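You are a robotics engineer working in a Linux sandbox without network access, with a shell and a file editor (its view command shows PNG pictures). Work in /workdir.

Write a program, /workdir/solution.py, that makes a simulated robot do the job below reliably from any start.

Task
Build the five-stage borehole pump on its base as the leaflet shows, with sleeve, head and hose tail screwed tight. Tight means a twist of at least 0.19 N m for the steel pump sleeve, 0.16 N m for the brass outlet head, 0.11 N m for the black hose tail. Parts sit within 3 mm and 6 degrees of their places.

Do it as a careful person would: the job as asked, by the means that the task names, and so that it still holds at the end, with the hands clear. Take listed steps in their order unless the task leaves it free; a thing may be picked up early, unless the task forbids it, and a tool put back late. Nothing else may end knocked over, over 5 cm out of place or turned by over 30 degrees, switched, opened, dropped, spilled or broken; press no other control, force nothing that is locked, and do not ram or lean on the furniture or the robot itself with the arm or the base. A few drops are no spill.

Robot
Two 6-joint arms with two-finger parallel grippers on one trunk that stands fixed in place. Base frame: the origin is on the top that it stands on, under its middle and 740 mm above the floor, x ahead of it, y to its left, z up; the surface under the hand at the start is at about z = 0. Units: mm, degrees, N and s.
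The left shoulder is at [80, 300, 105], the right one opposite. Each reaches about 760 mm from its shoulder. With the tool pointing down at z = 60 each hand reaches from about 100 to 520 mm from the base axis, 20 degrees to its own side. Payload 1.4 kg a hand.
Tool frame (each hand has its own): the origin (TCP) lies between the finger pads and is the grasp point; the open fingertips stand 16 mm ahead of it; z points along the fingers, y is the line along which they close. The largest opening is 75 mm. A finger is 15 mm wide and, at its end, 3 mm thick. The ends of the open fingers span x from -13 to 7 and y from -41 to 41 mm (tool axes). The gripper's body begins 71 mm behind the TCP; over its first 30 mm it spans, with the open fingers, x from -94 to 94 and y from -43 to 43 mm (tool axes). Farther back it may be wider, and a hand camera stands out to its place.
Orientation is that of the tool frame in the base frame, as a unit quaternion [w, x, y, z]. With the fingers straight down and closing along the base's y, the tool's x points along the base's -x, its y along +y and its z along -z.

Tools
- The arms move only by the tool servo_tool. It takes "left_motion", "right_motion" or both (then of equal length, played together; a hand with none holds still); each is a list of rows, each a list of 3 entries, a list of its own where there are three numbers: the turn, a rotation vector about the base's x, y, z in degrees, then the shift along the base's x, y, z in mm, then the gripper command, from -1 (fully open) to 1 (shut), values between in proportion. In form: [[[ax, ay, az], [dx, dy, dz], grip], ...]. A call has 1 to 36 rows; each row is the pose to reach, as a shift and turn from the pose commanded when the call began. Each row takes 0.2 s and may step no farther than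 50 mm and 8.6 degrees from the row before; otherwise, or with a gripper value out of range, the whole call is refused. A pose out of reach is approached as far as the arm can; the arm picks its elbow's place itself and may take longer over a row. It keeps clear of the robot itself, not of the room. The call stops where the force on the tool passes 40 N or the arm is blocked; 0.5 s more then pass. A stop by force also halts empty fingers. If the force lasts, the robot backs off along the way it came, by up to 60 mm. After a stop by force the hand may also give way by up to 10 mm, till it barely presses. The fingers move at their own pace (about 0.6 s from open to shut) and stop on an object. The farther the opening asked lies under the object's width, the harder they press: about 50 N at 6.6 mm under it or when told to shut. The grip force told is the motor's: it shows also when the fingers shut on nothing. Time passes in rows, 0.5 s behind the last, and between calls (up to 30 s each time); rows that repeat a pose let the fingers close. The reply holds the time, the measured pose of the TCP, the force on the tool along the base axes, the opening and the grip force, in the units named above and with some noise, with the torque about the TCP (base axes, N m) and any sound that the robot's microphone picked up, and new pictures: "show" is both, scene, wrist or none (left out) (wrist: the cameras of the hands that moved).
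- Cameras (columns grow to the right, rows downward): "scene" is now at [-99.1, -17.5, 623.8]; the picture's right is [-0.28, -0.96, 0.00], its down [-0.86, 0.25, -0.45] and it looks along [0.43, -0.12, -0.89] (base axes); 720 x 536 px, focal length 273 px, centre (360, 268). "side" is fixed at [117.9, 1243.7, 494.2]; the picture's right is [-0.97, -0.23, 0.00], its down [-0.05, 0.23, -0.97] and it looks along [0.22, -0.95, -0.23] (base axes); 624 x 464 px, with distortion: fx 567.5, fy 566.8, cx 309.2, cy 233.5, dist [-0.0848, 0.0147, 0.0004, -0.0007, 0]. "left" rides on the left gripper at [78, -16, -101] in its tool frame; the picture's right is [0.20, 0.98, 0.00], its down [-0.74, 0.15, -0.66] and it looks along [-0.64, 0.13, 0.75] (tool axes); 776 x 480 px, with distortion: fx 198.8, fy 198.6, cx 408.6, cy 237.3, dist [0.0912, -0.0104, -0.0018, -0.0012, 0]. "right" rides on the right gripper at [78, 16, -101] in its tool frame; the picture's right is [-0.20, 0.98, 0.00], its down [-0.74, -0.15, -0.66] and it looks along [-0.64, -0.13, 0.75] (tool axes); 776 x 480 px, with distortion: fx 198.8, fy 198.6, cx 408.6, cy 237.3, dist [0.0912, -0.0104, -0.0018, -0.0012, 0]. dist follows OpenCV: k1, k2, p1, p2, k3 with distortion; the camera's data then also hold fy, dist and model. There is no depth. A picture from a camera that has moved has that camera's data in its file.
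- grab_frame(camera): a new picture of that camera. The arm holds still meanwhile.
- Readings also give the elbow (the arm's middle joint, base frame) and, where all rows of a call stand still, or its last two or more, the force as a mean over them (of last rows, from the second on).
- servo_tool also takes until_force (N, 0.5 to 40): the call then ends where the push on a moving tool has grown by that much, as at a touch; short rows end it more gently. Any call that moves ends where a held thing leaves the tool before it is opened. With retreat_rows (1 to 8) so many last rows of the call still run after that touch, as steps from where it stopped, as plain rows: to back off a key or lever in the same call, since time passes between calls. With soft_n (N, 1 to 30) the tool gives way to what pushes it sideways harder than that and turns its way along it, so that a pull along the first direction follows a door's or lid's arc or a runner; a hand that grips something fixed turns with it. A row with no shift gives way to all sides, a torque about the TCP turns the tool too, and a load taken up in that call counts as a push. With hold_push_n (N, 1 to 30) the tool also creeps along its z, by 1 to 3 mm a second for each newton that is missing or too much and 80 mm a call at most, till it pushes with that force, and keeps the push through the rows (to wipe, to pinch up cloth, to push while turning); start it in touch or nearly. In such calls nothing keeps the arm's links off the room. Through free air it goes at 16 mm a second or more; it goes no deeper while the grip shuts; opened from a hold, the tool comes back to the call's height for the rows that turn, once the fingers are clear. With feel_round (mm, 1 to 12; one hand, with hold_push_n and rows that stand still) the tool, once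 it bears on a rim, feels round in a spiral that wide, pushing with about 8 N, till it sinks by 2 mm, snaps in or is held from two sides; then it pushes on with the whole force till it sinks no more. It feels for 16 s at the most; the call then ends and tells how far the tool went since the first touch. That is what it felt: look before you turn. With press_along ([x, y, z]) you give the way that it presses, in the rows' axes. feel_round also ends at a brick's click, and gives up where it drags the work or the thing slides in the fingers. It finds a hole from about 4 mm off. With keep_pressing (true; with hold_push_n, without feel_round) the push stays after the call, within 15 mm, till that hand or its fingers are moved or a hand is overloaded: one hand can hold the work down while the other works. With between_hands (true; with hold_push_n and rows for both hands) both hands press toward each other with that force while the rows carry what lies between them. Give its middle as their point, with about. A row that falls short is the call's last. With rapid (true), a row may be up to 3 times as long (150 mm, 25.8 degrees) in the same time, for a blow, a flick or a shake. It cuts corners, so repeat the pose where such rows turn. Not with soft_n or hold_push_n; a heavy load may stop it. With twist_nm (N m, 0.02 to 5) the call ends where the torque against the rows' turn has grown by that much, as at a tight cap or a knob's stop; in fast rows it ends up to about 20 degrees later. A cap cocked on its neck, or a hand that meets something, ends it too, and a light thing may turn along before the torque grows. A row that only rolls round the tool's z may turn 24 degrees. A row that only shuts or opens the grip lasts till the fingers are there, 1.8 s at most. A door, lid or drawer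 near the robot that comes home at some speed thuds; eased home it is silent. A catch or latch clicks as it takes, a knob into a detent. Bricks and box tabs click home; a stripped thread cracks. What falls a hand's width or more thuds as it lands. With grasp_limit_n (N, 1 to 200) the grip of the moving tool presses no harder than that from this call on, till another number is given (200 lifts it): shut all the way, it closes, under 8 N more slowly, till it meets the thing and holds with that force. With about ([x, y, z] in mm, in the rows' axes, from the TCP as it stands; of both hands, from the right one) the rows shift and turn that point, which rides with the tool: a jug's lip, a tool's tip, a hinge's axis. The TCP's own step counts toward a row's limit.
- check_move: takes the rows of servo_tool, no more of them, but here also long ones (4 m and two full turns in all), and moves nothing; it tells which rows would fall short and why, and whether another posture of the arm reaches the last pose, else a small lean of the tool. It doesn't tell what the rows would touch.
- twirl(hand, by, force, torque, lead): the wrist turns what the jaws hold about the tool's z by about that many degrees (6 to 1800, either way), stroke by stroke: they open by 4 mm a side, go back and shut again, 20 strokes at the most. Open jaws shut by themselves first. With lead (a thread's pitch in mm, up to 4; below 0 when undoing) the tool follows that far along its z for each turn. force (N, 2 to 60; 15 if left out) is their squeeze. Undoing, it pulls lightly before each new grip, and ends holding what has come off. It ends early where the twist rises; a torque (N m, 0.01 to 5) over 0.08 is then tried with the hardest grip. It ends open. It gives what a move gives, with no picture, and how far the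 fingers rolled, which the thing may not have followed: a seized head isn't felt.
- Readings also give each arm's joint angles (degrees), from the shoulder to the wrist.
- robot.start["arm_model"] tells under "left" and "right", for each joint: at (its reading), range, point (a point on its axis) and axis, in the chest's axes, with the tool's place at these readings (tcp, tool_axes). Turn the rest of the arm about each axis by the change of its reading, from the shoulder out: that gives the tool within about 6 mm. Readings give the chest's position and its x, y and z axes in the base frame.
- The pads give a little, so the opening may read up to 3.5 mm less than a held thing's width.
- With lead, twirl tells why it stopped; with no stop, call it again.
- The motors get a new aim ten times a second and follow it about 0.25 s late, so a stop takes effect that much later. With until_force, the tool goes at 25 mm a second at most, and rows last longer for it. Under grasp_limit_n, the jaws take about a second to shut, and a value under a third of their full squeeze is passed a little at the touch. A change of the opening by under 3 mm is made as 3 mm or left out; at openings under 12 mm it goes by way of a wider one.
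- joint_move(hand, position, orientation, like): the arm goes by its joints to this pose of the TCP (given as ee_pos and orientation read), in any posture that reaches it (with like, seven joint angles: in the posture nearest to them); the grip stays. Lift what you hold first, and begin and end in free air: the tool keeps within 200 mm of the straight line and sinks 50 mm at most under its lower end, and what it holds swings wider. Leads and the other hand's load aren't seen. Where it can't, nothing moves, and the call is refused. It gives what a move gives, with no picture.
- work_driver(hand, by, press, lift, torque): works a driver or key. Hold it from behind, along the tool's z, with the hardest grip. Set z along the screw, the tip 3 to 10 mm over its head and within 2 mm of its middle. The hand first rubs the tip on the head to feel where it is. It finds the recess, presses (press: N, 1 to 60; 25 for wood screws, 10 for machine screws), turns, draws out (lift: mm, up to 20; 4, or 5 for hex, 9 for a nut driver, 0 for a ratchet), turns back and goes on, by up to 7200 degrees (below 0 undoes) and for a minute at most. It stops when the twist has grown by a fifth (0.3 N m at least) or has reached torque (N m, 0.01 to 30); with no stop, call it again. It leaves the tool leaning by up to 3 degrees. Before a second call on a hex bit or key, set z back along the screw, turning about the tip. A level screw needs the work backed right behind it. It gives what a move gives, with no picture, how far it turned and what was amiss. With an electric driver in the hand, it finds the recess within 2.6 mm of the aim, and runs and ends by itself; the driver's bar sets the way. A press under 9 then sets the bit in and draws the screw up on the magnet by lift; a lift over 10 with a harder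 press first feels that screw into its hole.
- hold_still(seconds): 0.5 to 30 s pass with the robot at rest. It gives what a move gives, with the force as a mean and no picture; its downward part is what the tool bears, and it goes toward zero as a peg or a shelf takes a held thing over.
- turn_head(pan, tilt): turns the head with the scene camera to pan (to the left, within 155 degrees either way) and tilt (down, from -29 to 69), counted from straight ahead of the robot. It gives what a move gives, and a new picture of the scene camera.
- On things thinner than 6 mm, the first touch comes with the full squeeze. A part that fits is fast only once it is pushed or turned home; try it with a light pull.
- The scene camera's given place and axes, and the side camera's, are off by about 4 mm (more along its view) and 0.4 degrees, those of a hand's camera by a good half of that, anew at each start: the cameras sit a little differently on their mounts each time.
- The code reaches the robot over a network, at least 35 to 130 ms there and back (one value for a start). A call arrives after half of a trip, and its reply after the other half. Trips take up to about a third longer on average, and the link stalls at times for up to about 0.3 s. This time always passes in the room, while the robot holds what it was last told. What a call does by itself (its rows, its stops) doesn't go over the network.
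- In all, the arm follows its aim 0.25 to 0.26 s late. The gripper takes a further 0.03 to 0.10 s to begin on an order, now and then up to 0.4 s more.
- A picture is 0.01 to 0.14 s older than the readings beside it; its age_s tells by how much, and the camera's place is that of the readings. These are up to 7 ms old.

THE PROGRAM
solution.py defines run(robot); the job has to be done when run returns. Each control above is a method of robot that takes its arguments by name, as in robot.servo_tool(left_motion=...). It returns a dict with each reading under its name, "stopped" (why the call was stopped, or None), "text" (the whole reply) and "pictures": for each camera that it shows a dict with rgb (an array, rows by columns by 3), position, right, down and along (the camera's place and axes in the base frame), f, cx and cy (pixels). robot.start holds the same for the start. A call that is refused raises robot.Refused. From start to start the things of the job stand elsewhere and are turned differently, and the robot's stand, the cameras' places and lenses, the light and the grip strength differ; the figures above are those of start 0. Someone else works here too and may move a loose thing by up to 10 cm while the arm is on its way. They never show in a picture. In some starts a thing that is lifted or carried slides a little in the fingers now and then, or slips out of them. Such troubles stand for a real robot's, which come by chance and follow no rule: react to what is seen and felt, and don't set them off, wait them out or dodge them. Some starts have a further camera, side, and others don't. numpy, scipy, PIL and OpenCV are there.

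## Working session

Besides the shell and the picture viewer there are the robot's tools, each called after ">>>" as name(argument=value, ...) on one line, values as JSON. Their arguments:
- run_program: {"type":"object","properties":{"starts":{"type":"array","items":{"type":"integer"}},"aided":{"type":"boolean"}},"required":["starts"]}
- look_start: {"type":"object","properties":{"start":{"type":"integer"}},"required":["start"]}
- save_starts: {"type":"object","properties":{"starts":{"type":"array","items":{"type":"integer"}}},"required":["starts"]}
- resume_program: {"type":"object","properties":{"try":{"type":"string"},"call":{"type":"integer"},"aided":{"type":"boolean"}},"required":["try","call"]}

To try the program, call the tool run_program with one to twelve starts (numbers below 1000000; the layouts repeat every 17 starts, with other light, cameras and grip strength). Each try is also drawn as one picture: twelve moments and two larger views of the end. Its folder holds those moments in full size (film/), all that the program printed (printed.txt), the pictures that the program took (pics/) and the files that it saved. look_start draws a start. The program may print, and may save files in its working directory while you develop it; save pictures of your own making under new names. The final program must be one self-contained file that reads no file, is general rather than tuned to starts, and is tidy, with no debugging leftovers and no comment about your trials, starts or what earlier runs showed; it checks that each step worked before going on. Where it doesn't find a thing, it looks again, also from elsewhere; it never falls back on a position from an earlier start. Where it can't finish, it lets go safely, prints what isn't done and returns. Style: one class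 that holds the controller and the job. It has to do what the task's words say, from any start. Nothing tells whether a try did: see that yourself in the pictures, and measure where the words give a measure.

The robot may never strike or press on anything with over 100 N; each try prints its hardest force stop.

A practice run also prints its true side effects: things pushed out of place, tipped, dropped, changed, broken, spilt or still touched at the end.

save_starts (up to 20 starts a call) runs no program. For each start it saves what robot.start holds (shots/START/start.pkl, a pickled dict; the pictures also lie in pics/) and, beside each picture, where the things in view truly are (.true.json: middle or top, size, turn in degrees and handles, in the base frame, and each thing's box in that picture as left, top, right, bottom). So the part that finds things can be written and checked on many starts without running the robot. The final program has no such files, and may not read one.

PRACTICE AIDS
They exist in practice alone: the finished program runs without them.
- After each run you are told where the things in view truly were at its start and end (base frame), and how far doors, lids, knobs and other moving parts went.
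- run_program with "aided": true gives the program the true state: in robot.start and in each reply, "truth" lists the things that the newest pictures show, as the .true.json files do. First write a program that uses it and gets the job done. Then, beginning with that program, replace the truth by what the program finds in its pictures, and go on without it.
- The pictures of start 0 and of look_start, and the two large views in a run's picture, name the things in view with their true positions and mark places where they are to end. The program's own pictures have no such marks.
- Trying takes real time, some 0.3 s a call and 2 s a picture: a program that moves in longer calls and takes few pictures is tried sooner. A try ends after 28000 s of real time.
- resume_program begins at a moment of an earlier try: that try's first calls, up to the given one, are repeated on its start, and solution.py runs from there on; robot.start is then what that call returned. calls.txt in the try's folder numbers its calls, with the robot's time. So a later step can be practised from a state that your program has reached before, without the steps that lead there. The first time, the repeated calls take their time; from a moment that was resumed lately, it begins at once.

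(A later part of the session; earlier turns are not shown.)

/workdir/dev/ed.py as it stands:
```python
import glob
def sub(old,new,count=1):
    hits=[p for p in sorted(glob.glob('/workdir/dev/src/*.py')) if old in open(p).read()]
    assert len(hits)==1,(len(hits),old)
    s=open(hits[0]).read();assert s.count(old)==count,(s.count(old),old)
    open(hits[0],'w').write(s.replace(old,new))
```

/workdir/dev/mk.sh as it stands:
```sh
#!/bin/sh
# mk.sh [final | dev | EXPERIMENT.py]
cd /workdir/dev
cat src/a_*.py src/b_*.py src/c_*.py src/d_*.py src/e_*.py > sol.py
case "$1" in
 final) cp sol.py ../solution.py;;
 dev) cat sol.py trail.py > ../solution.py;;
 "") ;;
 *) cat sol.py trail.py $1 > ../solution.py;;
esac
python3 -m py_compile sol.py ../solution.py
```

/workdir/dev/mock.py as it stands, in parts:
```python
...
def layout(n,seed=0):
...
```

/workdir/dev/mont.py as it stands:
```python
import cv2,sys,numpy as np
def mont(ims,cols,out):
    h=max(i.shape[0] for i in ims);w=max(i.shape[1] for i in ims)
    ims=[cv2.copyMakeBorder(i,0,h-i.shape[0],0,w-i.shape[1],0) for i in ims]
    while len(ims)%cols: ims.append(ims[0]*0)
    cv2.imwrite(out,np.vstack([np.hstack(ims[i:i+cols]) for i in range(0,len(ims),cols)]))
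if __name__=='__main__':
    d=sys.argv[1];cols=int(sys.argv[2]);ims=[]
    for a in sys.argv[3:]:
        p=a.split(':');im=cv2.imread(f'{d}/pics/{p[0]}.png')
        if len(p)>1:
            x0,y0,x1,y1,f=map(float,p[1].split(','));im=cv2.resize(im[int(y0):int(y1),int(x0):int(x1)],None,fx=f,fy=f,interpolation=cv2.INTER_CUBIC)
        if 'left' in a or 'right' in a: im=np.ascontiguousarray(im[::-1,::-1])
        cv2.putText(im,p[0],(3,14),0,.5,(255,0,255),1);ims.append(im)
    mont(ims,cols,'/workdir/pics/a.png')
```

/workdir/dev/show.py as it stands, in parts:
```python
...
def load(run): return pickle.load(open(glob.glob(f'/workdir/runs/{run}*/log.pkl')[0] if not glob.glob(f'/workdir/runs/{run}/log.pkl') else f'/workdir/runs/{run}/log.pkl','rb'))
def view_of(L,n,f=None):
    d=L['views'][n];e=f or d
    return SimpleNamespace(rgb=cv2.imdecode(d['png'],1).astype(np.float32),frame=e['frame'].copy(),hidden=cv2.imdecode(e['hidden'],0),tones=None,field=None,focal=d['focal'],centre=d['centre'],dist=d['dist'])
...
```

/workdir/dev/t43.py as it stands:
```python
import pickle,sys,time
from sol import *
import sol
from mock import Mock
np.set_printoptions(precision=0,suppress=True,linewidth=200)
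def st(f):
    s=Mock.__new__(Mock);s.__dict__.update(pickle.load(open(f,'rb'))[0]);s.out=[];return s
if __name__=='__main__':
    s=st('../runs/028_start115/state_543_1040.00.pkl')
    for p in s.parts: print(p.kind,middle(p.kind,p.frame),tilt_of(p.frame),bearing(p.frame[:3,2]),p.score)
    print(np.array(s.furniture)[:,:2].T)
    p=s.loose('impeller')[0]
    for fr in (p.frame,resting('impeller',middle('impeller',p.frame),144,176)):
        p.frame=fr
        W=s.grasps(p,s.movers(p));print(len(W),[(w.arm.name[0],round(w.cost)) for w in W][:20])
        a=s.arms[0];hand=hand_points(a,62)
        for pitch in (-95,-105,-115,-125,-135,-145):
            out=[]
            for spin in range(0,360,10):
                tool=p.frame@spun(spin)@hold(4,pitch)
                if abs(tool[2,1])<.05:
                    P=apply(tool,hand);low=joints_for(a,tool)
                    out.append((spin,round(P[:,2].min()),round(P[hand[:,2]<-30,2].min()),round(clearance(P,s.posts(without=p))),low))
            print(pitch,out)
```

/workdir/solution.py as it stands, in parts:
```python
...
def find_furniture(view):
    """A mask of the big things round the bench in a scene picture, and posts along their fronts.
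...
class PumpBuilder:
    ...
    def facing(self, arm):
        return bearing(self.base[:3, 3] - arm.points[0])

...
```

```bash
cd /workdir/dev; cat src/e_job.py
```

```text
    # ------------------------------------------------------------ fitting

    def top(self):
        return max(z + height(kind) for kind, z in self.built)

    def at_pump(self, frame, reach=45):
        return bool(norm((frame - self.base)[:2, 3]) < reach)

    def over_base(self, arm, level, swing=0.0):
        """The frame of a part on the pump's axis, turned to suit this arm."""
        return pose(self.base[:3, 3] + UP * level) @ spun(self.facing(arm) + swing)

    def part_at(self, arm):
        return tool_at(arm) @ arm.held.frame

    def level(self, arm):
        """The height of the held part's foot."""
        return self.part_at(arm)[2, 3]

    def swing(self, arm):
        """How far the hand is turned about the pump's axis from facing it."""
        return bearing(rot(-UP * (self.facing(arm) + 90)) @ tool_at(arm)[:3, 1])

    def tool_for(self, arm, level, swing=0.0, aside=(0, 0)):
        """The tool's frame that puts the held part upright on the pump's axis."""
        return pose((*aside, 0)) @ self.over_base(arm, level, swing) @ inv(arm.held.frame)

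    def check_hold(self, arm, view, slack):
        """Corrects the part's place in the hand by the hand's own picture, searching wider if it matches badly."""
        frame, view.frame = view.frame, arm.mount
        pivot = pose(UP * apply(inv(arm.held.frame), PAD)[2])
        model, best = shape([(arm.held.kind, -pivot[2, 3])]), None
        for reach, turns in ((slack, (0, -2 * slack, 2 * slack)), (5, range(-30, 31, 5))):
            found = find(view, model, arm.held.frame @ pivot, [reach, 0.3, reach, 0.2, max(turns) / 2, 0.2],
                         [(0, turn, 0) for turn in turns], 8)
            best = found if best is None or found.score > best.score + 0.06 else best
            if best.score > 0.45:
                break
        view.frame = frame
        if best.score > 0.3:
            arm.held.frame = squared(best.frame @ inv(pivot))

    def watch_pose(self, watcher, arm, level):
        """Joints at which the other hand's camera sees the seat from the side, or None."""
        poses = [joints_for(arm, self.tool_for(arm, level + rise, swing))
                 for rise, swing in ((20, 0), (0, -34), (0, 34), (-60, 0))]
        worker = [arm_points(arm, joints, FULL_OPENING) for joints in [arm.joints] + poses if joints is not None]
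        obstacles = self.posts(), cKDTree(np.vstack(worker))
        side = np.sign(self.facing(watcher) - self.facing(arm))
        aims = (32, 44), (-32, 44), (32, 56), (0, 44)
        for far, apart, (askew, pitch) in product((170, 210, 260, 330), (90, 75, 105, 60), aims):
            sight = self.facing(arm) + side * apart
            axes = rot(UP * (sight - side * askew)) @ leaning(pitch)
            camera = self.base[:3, 3] + UP * (level + 0.2 * far) - far * heading(sight)
            joints = joints_for(watcher, pose(camera - axes @ watcher.mount[:3, 3], axes))
            if joints is not None and self.room(watcher, joints, obstacles) > 28:
                return joints
        return None

    def mark(self, level):
        """A model of what shows of the pump below this height, with its origin there."""
        shown = [(kind, z - level) for kind, z in self.built if z + height(kind) > level - 110 and kind != "valve"]
        if any(kind == "sleeve" for kind, _ in shown):
            shown = [(kind, z) for kind, z in shown if kind in THREADS]
        return shape(shown)

    def compare(self, view, kind, part, level):
        """Where a part that was found in a view lies against the pump there, and the weight of that; or None."""
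        gate = self.base @ pose(UP * level)
        paint_part(view.hidden, view, kind, part.frame, 2)
        view.field = None
        mark = find(view, self.mark(level), gate, [2.5, 2.5, 2.5, 0.4, 0.4, 0.01], tries=8)
        if min(part.score, mark.score) < 0.3:
            return None
        ray = np.r_[unit(gate[:3, 3] - view.frame[:3, 3]), 0, 0, 0]
        spread = inv(part.weight) + inv(mark.weight) + 25 * np.outer(ray, ray)
        return gate @ inv(mark.frame) @ part.frame, inv(spread + np.diag([0.15, 0.15, 0.3, 0.3, 0.3, 9]) ** 2)

    def sight(self, arm, eyes, level):
        """Measures the held part against the pump at this height, and corrects the arm by that."""
        kind, measures = arm.held.kind, []
        for eye in eyes:
            view = self.look(eye)
            if eye is arm:
                self.check_hold(arm, view, 1.5)
                part = SimpleNamespace(frame=self.part_at(arm), score=1, weight=np.diag([25, 25, 4, 0.2, 0.2, 1]))
            else:
                part = find(view, lone(kind), self.part_at(arm), [2.5, 2.5, 2.5, 1.5, 1.5, 0.01], tries=8)
            measures.append(self.compare(view, kind, part, level))
        step = fused(measures, self.part_at(arm), [3, 3, 3, 1.5, 1.5, 0.01])
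        arm.held.frame = squared(inv(tool_at(arm)) @ nudged(self.part_at(arm), np.r_[0, 0, 0, step[3:]]))
        arm.local = arm.local + step[:3]

    def bring(self, arm, rim):
        """Takes the held part to above the pump, and the other hand to where it sees the rim.

        Returns the hands that watch.
        """
        watcher, top = self.other(arm), self.top()
        self.check_hold(arm, self.look(arm), 2.5)
        overs = [self.over_base(arm, top + 24) @ pose(axes=rot([0, -lean, 0])) for lean in (0, 5, 10, 15)]
        goals = [joints for over in overs if (joints := joints_for(arm, over @ inv(arm.held.frame))) is not None]
        if not goals or not self.travel(arm, goals[0]):
            raise RuntimeError("the hand can't bring it over the pump")
        post = self.watch_pose(watcher, arm, rim)
        eyes = [arm, watcher] if post is not None and self.travel(watcher, post) else [arm]
        self.check_hold(arm, self.look(arm), 2.5)
        self.glide(arm, self.tool_for(arm, top + 12))
        self.sight(arm, eyes if rim > top - 30 else [arm], top)
        return eyes

    def off_axis(self, arm, aside=(0, 0)):
        return norm((self.part_at(arm) - self.base)[:2, 3] - aside)

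    def centre(self, arm, eyes, rim, aside):
        """Holds the part just over a rim and lines it up by sight."""
        for _ in range(3):
            if not self.glide(arm, self.tool_for(arm, rim + 5, aside=aside), pace=5):
                raise RuntimeError("the hand can't hold it square")
            self.sight(arm, eyes, rim)
            if self.off_axis(arm, aside) < 1.3:
                break

    def enter(self, arm, eyes, rim, depth):
        """Pecks with the held part at a rim till its foot gets that far below it.

        The head and the tail have no shaft to guide them and tip in the fingers if they catch the rim, so they are
        pressed less and are looked at again.
        """
        unguided = arm.held.kind in ("head", "tail")
        for attempt in range(12):
            aside = 0.3 * max(attempt - 2, 0) * heading(137 * attempt) - heading(self.facing(arm))
            aside = aside[:2] * (0.5 if unguided else 1)
            self.centre(arm, eyes, rim, aside)
            self.glide(arm, self.tool_for(arm, rim - depth - (5 if unguided else 8), 0, aside), pace=3, touching=True)
            if unguided:
                self.sight(arm, eyes, rim)
            square = not unguided or self.off_axis(arm) < 2 and tilt_of(self.part_at(arm)) < 4
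            if self.level(arm) < rim - depth and square:
                return True
        return False

    def key(self, arm):
        """Turns the impeller to and fro on the shaft's shoulder till it drops onto the hexagon."""
        for swing in (0, 11, 22, 33, 12, -6, -17, -28, -36, -14, 8, 28, 0):
            self.glide(arm, self.tool_for(arm, HEXAGON_TOP - 11, swing), pace=8, touching=True)
            if self.level(arm) < HEXAGON_TOP - 5:
                return True
        return False

    def lowest(self, arm, seat):
        """How low the hand can take the part, with its palm clear of the shaft and its camera of the bench."""
        if arm.held.kind != "sleeve":
            tool = self.tool_for(arm, 0)
            return max(seat, SHAFT_TOP - tool[2, 3] - min(62 / max(-tool[2, 2], 0.1), 86))
        for level in np.arange(seat, seat + 55, 5):
            tool = self.tool_for(arm, level)
            camera = apply(tool, hand_blocks(arm, 60)[-2])
            if joints_for(arm, tool) is not None and clearance(camera, self.posts()) > 10:
                return level
        return seat + 55

    def lower(self, arm, seat, press=5):
        """Guides the part down to its seat, or as far as the hand can, easing it off where it catches."""
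        goal, swing, stalls = self.lowest(arm, seat), self.swing(arm), 0
        press *= goal == seat
        while self.level(arm) > goal + 2.5 and stalls < 6:
            before, stride = self.level(arm), 12 if stalls else 28
            aside = -(1 + stalls / 3) * heading(self.facing(arm) + 40 * (stalls % 3 - 1) * (stalls > 0))[:2]
            if stalls:
                swing -= 8 * np.sign(swing)
                self.glide(arm, self.tool_for(arm, before + 4, swing, aside), pace=5, touching=True)
            self.glide(arm, self.tool_for(arm, max(goal - press, before - stride), swing, aside), pace=6, touching=True)
            stalls = stalls + 1 if self.level(arm) > before - 3 else 0
        return stalls < 6

    def fit_part(self, arm, rest):
        """Puts the held part on the pump and lets go of it. Returns the hands that can see it there."""
        kind, top = arm.held.kind, self.top()
        rim = {"strainer": SHAFT_FOOT, "diffuser": rest + 8.3, "tail": SEATS["head"] + height("head")}.get(kind, top)
        eyes = self.bring(arm, rim)
        self.in_doubt = True
        if rim < top and not self.lower(arm, rim + 12, 0):
            raise RuntimeError("it doesn't go over the shaft")
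        if not self.enter(arm, eyes, rim, min(5, (rim - rest) / 2.5)):
            raise RuntimeError("it doesn't find its way in")
        if kind == "impeller" and not self.key(arm):
            raise RuntimeError("it doesn't take the hexagon")
        if not self.lower(arm, rest):
            raise RuntimeError("it doesn't slide home")
        self.let_go(arm)
        self.back_off(arm)
        return eyes

    def let_go(self, arm):
        width, arm.held = arm.held.width, None
        self.set_jaws(arm, width + 25)

    def back_off(self, arm):
        """Draws the open hand away from the pump."""
        tool = tool_at(arm)
        back, across = -unit(tool[:3, 2] * [1, 1, 0]), tool[:3, 1]
        for rise, lean in ((14, 0), (10, 6), (6, 12), (6, 20)):
            first, last = np.r_[UP * 4 + back * 20, -across * lean / 4], np.r_[UP * rise + back * 70, -across * lean]
            if self.glide(arm, nudged(tool, first), nudged(tool, last)):
                break
        arm.local = np.zeros(3)

    def draw_off(self, arm):
        """Lifts the held part straight off the pump. False if it doesn't come."""
        clear, stalls = self.top() + 8, 0
        while self.level(arm) < clear and stalls < 3:
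            before, part = self.level(arm), self.over_base(arm, self.level(arm), 0.6 * self.swing(arm))
            if tilt_of(self.part_at(arm)) > 8:
                part = self.part_at(arm)
            self.glide(arm, pose(UP * min(25, clear + 8 - before)) @ part @ inv(arm.held.frame), pace=6, touching=True)
            stalls += self.level(arm) < before + 3
        return self.level(arm) > self.top() + 2

    def strays(self, view, kind, rest, least):
        """Matches better than least for a part that hangs on the pump above its seat, or sits cocked."""
        tips = box(*[[-30, -15, 0, 15, 30]] * 2, [0])
        found = [find_part(view, kind, self.base @ pose(UP * level), [5, 5, 6, 15, 15, 0.01], tips)
                 for level in np.arange(rest, max(self.top(), rest) + 10, 15)]
        return [part for part in found
                if part.score > least and part.frame[2, 3] > rest - 3 and likeness(view, kind, part.frame) > 0.5]

    def measure(self, view, kind, part, rest):
        """Like compare, for a part that was let go. A match that is too low has slid onto the part below."""
        seen = self.compare(view, kind, part, rest + min(height(kind), 30))
        return seen if seen and seen[0][2, 3] > rest - RUNS.get(kind, 0) - 4.5 else None

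    def inspect(self, kind, rest, eyes=()):
        """The part as the hands' cameras see it on the pump, or None if it isn't there.

        eyes are the hands that saw it put there. Without them the hands go to look, and only a clear sight counts.
        """
        place, clear, faint, strays = self.base @ pose(UP * rest), [], [], []
        model = shape([(kind, 0)], [(name, z - rest) for name, z in self.built[-2:]])
        looks = [(self.base[:3, 3], back, rest + height(kind) + 25, 38) for back in (110, 160, 220)]
        for eye in eyes or [arm for arm in self.arms if any(self.peer(arm, *look) for look in looks)]:
            view = self.look(eye)
            part = find(view, model, place, [3, 3, 4, 2, 2, 0.01], tries=8)
            if part.score > 0.52 and likeness(view, kind, part.frame) > 0.25:
                clear.append(self.measure(view, kind, part, rest))
            else:
                strays += self.strays(view, kind, rest, max(part.score + 0.05, 0.48))
                faint.append(self.measure(view, kind, part, rest))
        if not any(clear) and (strays or not eyes or not any(faint)):
            return max(strays, key=lambda stray: stray.score, default=None)
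        frame = nudged(place, fused(clear if any(clear) else faint, place, [2, 2, 9, 5, 5, 0.01]))
        return SimpleNamespace(kind=kind, frame=frame, score=CLOSE_LOOK)

    # ------------------------------------------------------------ screwing

    def stroke_plan(self, kind, lift=6):
        """The arm, hold and swing that turn the part farthest in one stroke, and can then lift it that much."""
        level = SEATS[kind] + RUNS[kind]
        for swing, arm, pitch in product((50, 42, 34, 26), self.nearest_first(self.base[:3, 3]), (46, 52, 58)):
            grip = hold(THREADS[kind][0], pitch)
            poses = [(level + 6, -swing), (level + 6, swing), (level + lift, 0)]
            if all(joints_for(arm, self.over_base(arm, *where) @ grip, margin=6) is not None for where in poses):
                return arm, grip, swing
        raise RuntimeError("no hand can turn it")

    def reach_round(self, arm, grip, swing, opening):
        """Brings the open hand round the uppermost part of the pump."""
        level = self.built[-1][1]
        gate, tool = self.base @ pose(UP * level), self.over_base(arm, level, swing) @ grip
        joints = joints_for(arm, pose(UP * 6 - 50 * heading(self.facing(arm) + swing)) @ tool, margin=2)
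        arm.grip = jaws(FULL_OPENING)
        if joints is None or not self.travel(arm, joints):
            raise RuntimeError("the hand can't get to it")
        seen = find(self.look(arm), self.mark(level), gate, [3, 3, 3, 0.5, 0.5, 0.01], tries=8)
        if seen.score > 0.3:
            arm.local = arm.local + (gate - seen.frame)[:3, 3]
        arm.grip = jaws(opening)
        self.glide(arm, tool, pace=10)

    def arc(self, arm, grip, level, first, last, **options):
        turns = np.linspace(first, last, int(abs(last - first) / 6) + 2)[1:]
        return self.glide(arm, *[self.over_base(arm, level, turn) @ grip for turn in turns], **options)

    def twist(self, arm):
        """The torque about the pump's axis with which the part resists being screwed on."""
        return arm.moment[2] + np.cross(tool_at(arm)[:3, 3] - self.base[:3, 3], arm.force)[2] / 1000

    def recentre(self, arm, grip):
        """Corrects the arm by its hold: with the fingers shut on the part, the pump's axis lies midway between them."""
        tool = tool_at(arm)
        across = unit(tool[:3, 1] * [1, 1, 0])
        arm.local = arm.local - 0.7 * across * (across @ (tool @ inv(grip) - self.base)[:3, 3])

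    def take_hold(self, arm, grip, level, swing, width, squeeze):
        """Swings the open hand to the start of a stroke and grips the part."""
        self.arc(arm, grip, level, self.swing(arm), swing, pace=35)
        self.settle(arm, self.over_base(arm, level, swing) @ grip)
        self.set_jaws(arm, 0, grasp_limit_n=squeeze)
        if abs(arm.opening - width) > 7:
            raise RuntimeError("the fingers miss it")
        self.recentre(arm, grip)

    def stroke(self, arm, grip, level, swing, goal, step):
        """Turns the gripped part on, in short steps once it resists. Returns how far, and the greatest twist."""
        at, most = swing, 0.0
        while at > -swing and most < goal:
            last, at = at, max(at - step, -swing)
            self.arc(arm, grip, level, last, at, pace=30, touching=True)
            if self.twist(arm) > 0.14:
                self.play([(arm, [arm.aim] * 5)])
                most = max(most, self.twist(arm))
                step = 6 if most > 0.14 else step
        return swing - at, most

    def screw(self, kind):
        """Turns the part down stroke by stroke, till two holds in a row meet a twist well over that asked for.

        Returns the arm and the turns made, which are None if the part never came tight.
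        """
        _, width, squeeze, tight = THREADS[kind]
        goal, opening = 2 * tight + 0.1, min(width + 22, FULL_OPENING)
        self.park()
        arm, grip, swing = self.stroke_plan(kind)
        self.reach_round(arm, grip, swing, opening)
        turns, firm, twist = 0.0, 0, 0.0
        while firm < 2 and turns < THREAD_TURNS + 2:
            level = SEATS[kind] + RUNS[kind] * max(1 - turns / THREAD_TURNS, 0)
            self.take_hold(arm, grip, level, swing, width, HARDEST if 0.14 < twist < goal else squeeze)
            step = 6 if twist > 0.14 else 20 if turns > 1.5 else 34
            turned, twist = self.stroke(arm, grip, level, swing, goal, step)
            turns += turned / 360
            firm = firm + 1 if twist > goal else 0
            if twist < 0.14:
                self.recentre(arm, grip)
            self.set_jaws(arm, opening)
        self.set_jaws(arm, FULL_OPENING, grasp_limit_n=HARDEST)
        self.back_off(arm)
        return arm, turns if firm >= 2 else None

    def unscrew(self, kind):
        """Turns the part back, at the end under a light pull, till it comes free. Returns the arm that holds it."""
        self.park()
        arm, grip, swing = self.stroke_plan(kind, SHAFT_TOP + 15 - SEATS[kind])
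        self.reach_round(arm, grip, -swing, FULL_OPENING)
        for turns in np.arange(0, THREAD_TURNS + 2, swing / 180):
            level = SEATS[kind] + RUNS[kind] * min(turns / THREAD_TURNS, 1)
            pull = 16 * (turns > THREAD_TURNS - 0.6)
            self.take_hold(arm, grip, level, -swing, THREADS[kind][1], HARDEST)
            frame = squared(inv(tool_at(arm)) @ self.over_base(arm, level, self.swing(arm)))
            self.arc(arm, grip, level + pull, -swing, swing, pace=20, touching=True)
            if (tool_at(arm) @ frame)[2, 3] > level + 6:
                arm.held = SimpleNamespace(kind=kind, width=arm.opening, frame=frame)
                return arm
            self.recentre(arm, grip)
            self.set_jaws(arm, FULL_OPENING)
        raise RuntimeError("it doesn't come off")

    # ------------------------------------------------------------ the steps

    def prepare(self):
        """Finds the base and calibrates both arms on it."""
        if self.base is None:
            self.drive([(arm, [PARKED]) for arm in self.arms])
            for arm in self.arms:
                self.find_fingers(arm)
        for pan, tilt in ((0, 54), (15, 60), (-15, 48)):
            if self.base is None:
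                self.call("turn_head", pan=pan, tilt=tilt)
                view = self.look()
                self.base, (self.backdrop, self.furniture) = find_base(view), find_furniture(view)
        if self.base is None:
            raise RuntimeError("the pump's base is nowhere to be seen")
        self.survey()
        for arm in self.arms:
            self.learn_arm(arm)
        if not self.prepared():
            raise RuntimeError("a hand's camera doesn't find the base")

    def prepared(self):
        return all(len(arm.sights) > 1 for arm in self.arms)

    def add(self, kind, seat):
        """Fits the next part and looks at the result. If it doesn't sit right, it is taken off again."""
        rest, part = seat + RUNS.get(kind, 0), None
        if not self.in_doubt:
            part = self.inspect(kind, rest, self.fit_part(self.fetch(kind, seat), rest))
        if part is None or not sits(part, rest):
            self.park()
            part = self.inspect(kind, rest)
        if part is not None and (sits(part, rest) or not self.take_off(part, seat)):
            self.built.append((kind, rest))
            self.misses, self.failures = [], []
        self.in_doubt = False

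    def take_off(self, part, seat):
        """Moves a part that doesn't sit right to the bench. False if its thread holds it after all.

        Only one end of the sleeve takes the head's thread; in the other the head drops onto the rim.
        """
        kind = part.kind
        sunk = part.frame[2, 3] < seat + 1.2 and tilt_of(part.frame) < 4
        self.parts.append(part)
        self.park()
        way = self.easiest(self.grasps(part, self.fitters(kind, seat)) or self.grasps(part, self.movers(part)))
        if way is None or not self.pick(way):
            self.parts = [other for other in self.parts if not self.at_pump(other.frame)]
            if way and way.stuck and kind in THREADS and tilt_of(part.frame) < 4:
                return False
            raise RuntimeError("it sits badly and can't be taken off")
        self.reversed = kind == "head" and bool(sunk)
        self.set_down(way.arm, self.fitters(kind, seat))
        return True

    def tighten(self, kind):
        """Screws the uppermost part home. Unless it took its full turns, its height is checked by sight."""
        arm, turns = self.screw(kind)
        self.built.pop()
        self.in_doubt = True
        if turns is None:
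            raise RuntimeError("its thread doesn't take")
        if turns < THREAD_TURNS - 0.5:
            part = self.inspect(kind, SEATS[kind], [arm])
            if part is None or not sits(part, SEATS[kind]):
                raise RuntimeError("it binds before it is home")
        self.built.append((kind, SEATS[kind]))
        self.in_doubt = False

    def turn_sleeve_over(self):
        """Takes the sleeve off and lays it down to be fitted the other way up; the spider is then checked again."""
        arm = self.unscrew("sleeve")
        self.built.pop()
        self.reversed, self.in_doubt = False, True
        if not self.draw_off(arm):
            raise RuntimeError("the sleeve sticks on the stages")
        arm.held.frame = squared(arm.held.frame @ end_for_end("sleeve"))
        self.top_end = np.zeros(3)
        self.set_down(arm, self.fitters("sleeve", SEATS["sleeve"]))
        self.built.pop()
        self.in_doubt = True

    def recover(self):
        """Empties the hands safely and takes them clear."""
        for arm in sorted(self.arms, key=lambda arm: arm.held is not None):
            near = self.base is not None and self.at_pump(tool_at(arm))
            if arm.held and (not near or self.draw_off(arm)):
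                self.set_down(arm)
            else:
                arm.held = None
                self.set_jaws(arm, FULL_OPENING, grasp_limit_n=HARDEST)
                if near:
                    self.back_off(arm)
            self.park(arm)
        self.misses = []

    def unscrewed(self):
        """The uppermost part, if it has yet to be screwed tight."""
        kind, z = self.built[-1]
        return kind if kind in THREADS and z > SEATS[kind] else None

    def advance(self):
        """Does the next thing that the pump needs."""
        if not self.prepared():
            self.prepare()
        elif self.unscrewed():
            self.tighten(self.unscrewed())
        elif self.reversed and not self.in_doubt:
            self.turn_sleeve_over()
        else:
            self.add(*self.remaining()[0])

    def build(self):
        trouble, tries, best = None, 0, 0
        while (self.remaining() or self.unscrewed()) and tries < 24:
            tries, best = 0 if len(self.built) > best else tries + 1, max(best, len(self.built))
            try:
                if trouble:
                    self.recover()
                trouble = None
                self.advance()
            except RuntimeError as error:
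                trouble, tries = error, tries + 2
        for _ in range(3):
            with suppress(RuntimeError):
                self.recover()
                break
        undone = [f"screw the {self.unscrewed()} tight"] * bool(self.unscrewed())
        undone += [f"fit the {kind}" for kind, _ in self.remaining()]
        reason = trouble or "it doesn't sit right"
        print(f"Not done: {', '.join(undone)} ({reason})." if undone else "The pump is built.")


def run(robot):
    PumpBuilder(robot).build()
```

```bash
cd /workdir/dev; sed -n 292,374p src/d_job.py; OMP_NUM_THREADS=1 python3 - <<'E'
import mock,traceback
for n in (15,):
    try: mock.layout(n,1)
    except Exception: print(traceback.format_exc()[:900])
E
```

```text
    def peer(self, arm, spot, back, level, pitch, swing=0, enough=25):
        """Takes the hand to where its camera sees the spot, if it can stand there with enough room."""
        toward, obstacles = bearing(spot - arm.points[0]) + swing, self.obstacles(arm)
        for more in (0, 8, 16):
            axes = rot(UP * toward) @ leaning(pitch + more)
            joints = joints_for(arm, pose(spot - back * heading(toward) + UP * level, axes))
            if joints is not None and self.room(arm, joints, obstacles) > enough:
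                return self.travel(arm, joints)
        return False

    def learn_arm(self, arm):
        """Looks at the base from several poses, to find how far the arm's joints are off their readings."""
        looks = [(150, 170, 30, 0), (80, 130, 42, -35), (80, 130, 42, 35), (200, 75, 30, 0), (70, 110, 55, 0),
                 (75, 195, 32, 0), (170, 200, 30, 25), (170, 200, 30, -25), (110, 200, 35, 0)]
        anchor, model = self.base @ pose(UP * 50), shape([(kind, z - 50) for kind, z in BARE_BASE])
        for look in looks:
            if len(arm.sights) >= 6 or not self.peer(arm, self.base[:3, 3], *look, enough=20 if arm.sights else 45):
                continue
            view = self.look(arm)
            for part in self.parts:
                paint_part(view.hidden, view, part.kind, part.frame)
            if len(arm.sights) < 2:
                found = find(view, model, anchor, [18, 18, 18, 5, 5, 5], box(*[[-5, 0, 5]] * 3), 12)
            else:
                found = find(view, model, anchor, [6, 6, 6, 2, 2, 2], tries=8)
            if found.score > 0.44:
                spread = inv(found.weight) + np.diag([1, 1, 1, 0.3, 0.3, 0.3]) ** 2
                root = np.linalg.cholesky(inv(spread)).T
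                arm.sights.append((arm.joints, inv(view.frame) @ found.frame, anchor, root))
                calibrate(arm)
        self.park(arm)

    def remaining(self):
        return STEPS[len(self.built) - len(BARE_BASE):]

    def loose(self, kind):
        return [part for part in self.parts if part.kind == kind]

    def forget(self, part):
        self.parts = [other for other in self.parts if other is not part]

    def belief(self, part):
        """A find's score, lessened far from the pump and where such a part was looked for in vain."""
        spot = spot_of(part)
        misses = sum(kind == part.kind and norm(place - spot) < 20 for kind, place in self.misses)
        return part.score - 0.36 * misses - max(abs(spot[1] - self.base[1, 3]) - 460, 0) / 200

    def survey(self, arm=None):
        """Brings the map of loose parts up to date from a new picture; what that doesn't show stays as it was."""
        view = self.look(arm)
        for kind, z in self.built:
            paint_part(view.hidden, view, kind, self.base @ pose(UP * z), 1)
        paint(view.hidden, view, apply(self.base, box([-57, 57], [-57, 57], [0, 8])))
        paint(view.hidden, view, box([-60, 50], [-50, 50], [0, 50]))
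        rows, columns = view.hidden.shape
        ground = on_level(view, np.mgrid[:rows:4, :columns:4].transpose(1, 2, 0)[..., ::-1], 10)
        near = np.min([norm(ground[..., :2] - other.points[0][:2], axis=2) for other in self.arms], 0) < 720
        near &= (ground[..., 0] > 20) & (abs(ground[..., 1] - self.base[1, 3]) < 600)
        near &= norm(ground - view.frame[:3, 3], axis=2) < 2 * view.frame[2, 3]
        region = cv2.resize(near.astype(np.uint8), None, fx=4, fy=4)[:rows, :columns]
        wood = bare_wood(view)
        if arm is None:
            region *= 1 - self.backdrop
            bare = sample(wood.astype(np.float32), project(view, BENCH)) > 0.3
            self.bare = 10 * cv2.distanceTransform(np.pad(bare, 1).astype(np.uint8), cv2.DIST_L2, 5)[1:-1, 1:-1]
        clutter = np.where(view.hidden, 0.3, ~wood).astype(np.float32)
        needed = [kind for kind, _ in self.remaining()]
        found = [part for kind in sorted(set(needed))
                 for part in spot_parts(view, kind, region, clutter, kind == "sleeve" or kind in self.dropped)]
        for part in found:  # from afar a small part's lies look alike, so it is upright till known to be otherwise
            if part.kind != "sleeve":
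                known = (old.frame for old in self.loose(part.kind) if fallen(old) and apart(old, part) < 16)
                part.frame = next(known, resting(part.kind, spot_of(part)))
        view.hidden |= 1 - region
        found += [part for part in self.parts if part.score == CLOSE_LOOK
                  or visible(view, project(view, rims(part.kind, part.frame))).mean() < 0.85]
        self.parts, taken = [], [TRUNK] + self.furniture
        for part in sorted(found, key=lambda part: -self.belief(part) - (part.kind == "sleeve")):
            free = clearance(spot_of(part)[None], np.array(taken)) > 0.5 * radius(part.kind)
            likely = self.belief(part) > (0.7 if part.kind in self.dropped else 0.9)
            if free and likely and len(self.loose(part.kind)) < needed.count(part.kind):
                self.parts.append(part)
Traceback (most recent call last):
  File "<stdin>", line 3, in <module>
  File "/workdir/dev/mock.py", line 36, in layout
    F=np.array(find_furniture(PumpBuilder.look(s))[1]);F=F[(F[:,0]<640)&(F[:,0]>540)&(abs(F[:,1])<400)];x0=np.percentile(F[:,0],30)
                                                                                                           ~~~~~~~~~~~~~^^^^^^^^^^^
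```

```bash
cd /workdir/dev; ls ../runs | tail -14; sed -n 1,30p t55.py; cat brief.sh; cat show.py
```

```text
028_start115
028_start117
028_start118
028_start8
029_start107
029_start112
029_start115
029_start117
029_start118
029_start200
029_start201
029_start202
029_start203
029_start8
from t43 import *
from show import load,view_of
from dbg import KIND
import glob
np.set_printoptions(precision=2)
for run in sys.argv[1:]:
    L=load(run);s=st(sorted(glob.glob(f'../runs/{run}/state_*'),key=lambda f:int(f.split('_')[-2]))[1]);done=set()
    n0=[i for i,v in enumerate(L['views']) if v['cam']=='scene'][0];s.backdrop,s.furniture=find_furniture(view_of(L,n0))
    for n,d in enumerate(L['views']):
        if d['cam']!='scene' or d['base'] is None: continue
        for t in d['truth']:
            k=KIND.get(t['name'])
            key=(k,tuple(t['centre']))
            if not k or k=='sleeve' or t['tilt']<20 or t['centre'][2]>40 or key in done: continue
            done.add(key);s.built=d['built'];s.parts=[];s.dropped={k};s.look=lambda arm:view_of(L,n)
            got=[];orig=sol.spot_parts
            def spy(v,kind,*a):
                r=orig(v,kind,*a) if kind==k else [];got.extend(r);return r
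            sol.spot_parts=spy;PumpBuilder.survey(s);sol.spot_parts=orig
            T=[u for u in d['truth'] if KIND.get(u['name'])]
            out=[]
            for p in sorted(got,key=lambda p:-p.score)[:8]:
                u=min(T,key=lambda u:norm(np.array(u['centre'][:2])-middle(k,p.frame)[:2]));e=norm(np.array(u['centre'][:2])-middle(k,p.frame)[:2])
                tag='**' if u is t and e<20 else '=' if e<20 and KIND[u['name']]==k else KIND[u['name']][:3] if e<45 else 'x'
                out.append(f"{tag}{p.score:.2f}t{tilt_of(p.frame):.0f}")
            print(run[-3:],n,k,t["centre"],t["tilt"],[(spot_of(p)[:2].round().tolist(),round(s.belief(p),2)) for p in s.loose(k)][-1:],*out[:3],flush=True)
#!/bin/sh
# brief.sh RUNNO [starts]: only the unusual lines
r=$1; shift
for d in ${@:-$(ls -d /workdir/runs/${r}_start* | sed 's/.*start//')}; do echo "== $d"; grep -E "FAILED|TROUBLE|LOCATE|SURVEY|STOPPED|HEARD|SET DOWN|screwed|enter False|calls [2-9][0-9]|calls 1[0-9][0-9]|^sim|ROOM|INSPECT|draw_off|DOUBT|REVERSED|Not done|Error|Traceback" /workdir/runs/${r}_start$d/out.txt | grep -v "screwed.* 3\.0" | sed 's/ v[0-9]* f[0-9]*\]/]/' | cut -c1-150; done
"""show.py RUN COLS SIZE item...   item: fN (find N overlay), vN[:span[:z]] (view N round the pump), wN (whole view)"""
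import sys,pickle,glob,numpy as np,cv2
from sol import *
from mont import mont
np.set_printoptions(precision=2,suppress=True,linewidth=200)
def load(run): return pickle.load(open(glob.glob(f'/workdir/runs/{run}*/log.pkl')[0] if not glob.glob(f'/workdir/runs/{run}/log.pkl') else f'/workdir/runs/{run}/log.pkl','rb'))
def view_of(L,n,f=None):
    d=L['views'][n];e=f or d
    return SimpleNamespace(rgb=cv2.imdecode(d['png'],1).astype(np.float32),frame=e['frame'].copy(),hidden=cv2.imdecode(e['hidden'],0),tones=None,field=None,focal=d['focal'],centre=d['centre'],dist=d['dist'])
def zoom(view,centre,span,size,pts=(),text='',mask=False):
    C=view.frame[:3,3];a=unit(np.array(centre)-C);r=unit(np.cross(a,UP));d=np.cross(a,r);D=norm(centre-C)
    g=(np.arange(size)-size/2)*span/size;px=project(view,centre+g[None,:,None]*r+g[:,None,None]*d)
    im=np.clip(255*(np.clip(sample(view.rgb,px),0,255)/255)**.8,0,255).astype(np.uint8)[...,::-1].copy()
    if mask: im[cv2.Canny((sample(view.hidden.astype(np.float32),px)>.5).astype(np.uint8)*255,50,100)>0]=(255,200,0)
    for k,p in enumerate(pts):
        q=p-C;z=q@a
        for u,v in zip(q@r/z*D*size/span+size/2,q@d/z*D*size/span+size/2): cv2.circle(im,(int(u*16),int(v*16)),14,[(0,255,0),(255,0,255),(255,255,0)][k%3],-1,cv2.LINE_AA,4)
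    cv2.putText(im,text,(3,14),0,.5,(0,255,255),1)
    return im
def draw(L,it,size):
    p=it[1:].split(':');n=int(p[0])
    if it[0]=='f':
        f=L['finds'][n];v=view_of(L,f['view'],f);F=f['res'].frame;P=in_picture(v,edges(f['model'],v,F),F)[0]
        A=apply(F,edges(f['model'],v,F)[:,:3]);c=(A.min(0)+A.max(0))/2
        return zoom(v,c,float(p[1]) if len(p)>1 else max(np.ptp(A,axis=0).max()*1.35,60),size,[P],f"{it} v{f['view']} {f['res'].score:.2f}",True)
    v=view_of(L,n);d=L['views'][n]
    if it[0]=='w':
        im=v.rgb[...,::-1].astype(np.uint8);im=im if d['cam']=='scene' else im[::-1,::-1]
        return cv2.resize(im,None,fx=size/480,fy=size/480)
    top=max(z+height(k) for k,z in d['built'])
    return zoom(v,d['base'][:3,3]+UP*(float(p[2]) if len(p)>2 else top),float(p[1]) if len(p)>1 else 90,size,(),it+' '+d['cam'])
if __name__=='__main__':
    L=load(sys.argv[1]);mont([draw(L,it,int(sys.argv[3])) for it in sys.argv[4:]],int(sys.argv[2]),'/workdir/pics/a.png')
```

```bash
cd /workdir/dev; cat > t60.py <<'E'
from show import *
import sys
for run in sys.argv[1:]:
    L=load(run);n0=[i for i,v in enumerate(L['views']) if v['cam']=='scene'][0]
    v=view_of(L,n0);big,F=find_furniture(v);F=np.array(F);G=F[(F[:,0]<700)&(abs(F[:,1])<450)&(F[:,3]<100)]
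    print(run,len(F),len(G),G[:,0].min() if len(G) else None,np.median(G[:,0]) if len(G) else None,(G[:,1].min(),G[:,1].max()) if len(G) else None)
E
OMP_NUM_THREADS=1 python3 t60.py 029_start117 029_start202 029_start107 029_start112 029_start8 029_start118
python3 - <<'E'
import sys;sys.path.insert(0,'/workdir/dev')
from ed import sub
sub('''        for far, apart, (askew, pitch) in product((170, 210, 260, 330), (90, 75, 105, 60), aims):
            sight = self.facing(arm) + side * apart''','''        for far, angle, (askew, pitch) in product((170, 210, 260, 330), (90, 75, 105, 60), aims):
            sight = self.facing(arm) + side * angle''')
E
sh mk.sh dev; tail -3 ../solution.py
```

```text
029_start117 206 32 401.1604896688518 612.1416017964975 (np.float64(-435.7313571636572), np.float64(443.3730754295599))
029_start202 202 33 365.2850690128846 604.2676869508952 (np.float64(-440.93483076320985), np.float64(438.3879730702129))
029_start107 130 22 582.2851905388308 582.3405860142173 (np.float64(-220.08770450879948), np.float64(197.25985594995552))
029_start112 162 27 604.8546116012631 604.8546116012632 (np.float64(-81.63959870961614), np.float64(356.37059686777434))
029_start8 146 24 608.6000559503374 608.9515446412855 (np.float64(-250.5302998875145), np.float64(159.46231589172152))
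029_start118 134 21 585.1482983383241 585.244362239562 (np.float64(-428.7384742832435), np.float64(-39.03651047956468))
traced('screw',lambda s,r,kind: s.say('  screwed',kind,r[0].name,r[1]))
traced('unscrew',lambda s,r,kind: s.say('  unscrewed',s.where(r)))
traced('make_room',lambda s,r,part: s.say(' MAKE ROOM for',_part(part),'by',_part(r and r.part)))
```

```bash
cd /workdir/dev; cat > t61.py <<'E'
from show import *
import sys
ims=[]
for run in sys.argv[1:]:
    L=load(run);n0=[i for i,v in enumerate(L['views']) if v['cam']=='scene'][0]
    v=view_of(L,n0);big,F=find_furniture(v);F=np.array(F);G=F[(F[:,0]<700)&(abs(F[:,1])<750)&(F[:,3]<100)]
    print(G[:,:2].round().tolist())
    im=v.rgb[...,::-1].astype(np.uint8).copy();im[cv2.Canny(big*255,50,100)>0]=(0,0,255);ims.append(im)
cv2.imwrite('/workdir/pics/a.png',np.hstack(ims))
E
OMP_NUM_THREADS=1 python3 t61.py 029_start117 029_start107
```

```text
[[682.0, -553.0], [616.0, -515.0], [612.0, -109.0], [612.0, -124.0], [612.0, -140.0], [612.0, -156.0], [612.0, -171.0], [612.0, -187.0], [612.0, -202.0], [612.0, -218.0], [612.0, -233.0], [612.0, -249.0], [612.0, -265.0], [612.0, -280.0], [612.0, -296.0], [612.0, -311.0], [612.0, -327.0], [612.0, -342.0], [612.0, -358.0], [612.0, -373.0], [612.0, -389.0], [612.0, -405.0], [612.0, -420.0], [612.0, -436.0], [612.0, -451.0], [612.0, -467.0], [612.0, -482.0], [612.0, -498.0], [401.0, 551.0], [401.0, 537.0], [401.0, 524.0], [401.0, 511.0], [401.0, 497.0], [401.0, 484.0], [401.0, 470.0], [401.0, 457.0], [401.0, 443.0], [401.0, 430.0], [401.0, 417.0], [401.0, 403.0], [401.0, 390.0], [401.0, 376.0], [401.0, 363.0], [401.0, 349.0], [401.0, 336.0], [401.0, 322.0]]
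[[601.0, -220.0], [596.0, -180.0], [596.0, -199.0], [592.0, -139.0], [592.0, -159.0], [587.0, -79.0], [587.0, -99.0], [587.0, -119.0], [582.0, 197.0], [582.0, 178.0], [582.0, 158.0], [582.0, 138.0], [582.0, 118.0], [582.0, 99.0], [582.0, 79.0], [582.0, 59.0], [582.0, 39.0], [582.0, 20.0], [582.0, -0.0], [582.0, -20.0], [582.0, -40.0], [582.0, -59.0]]
```

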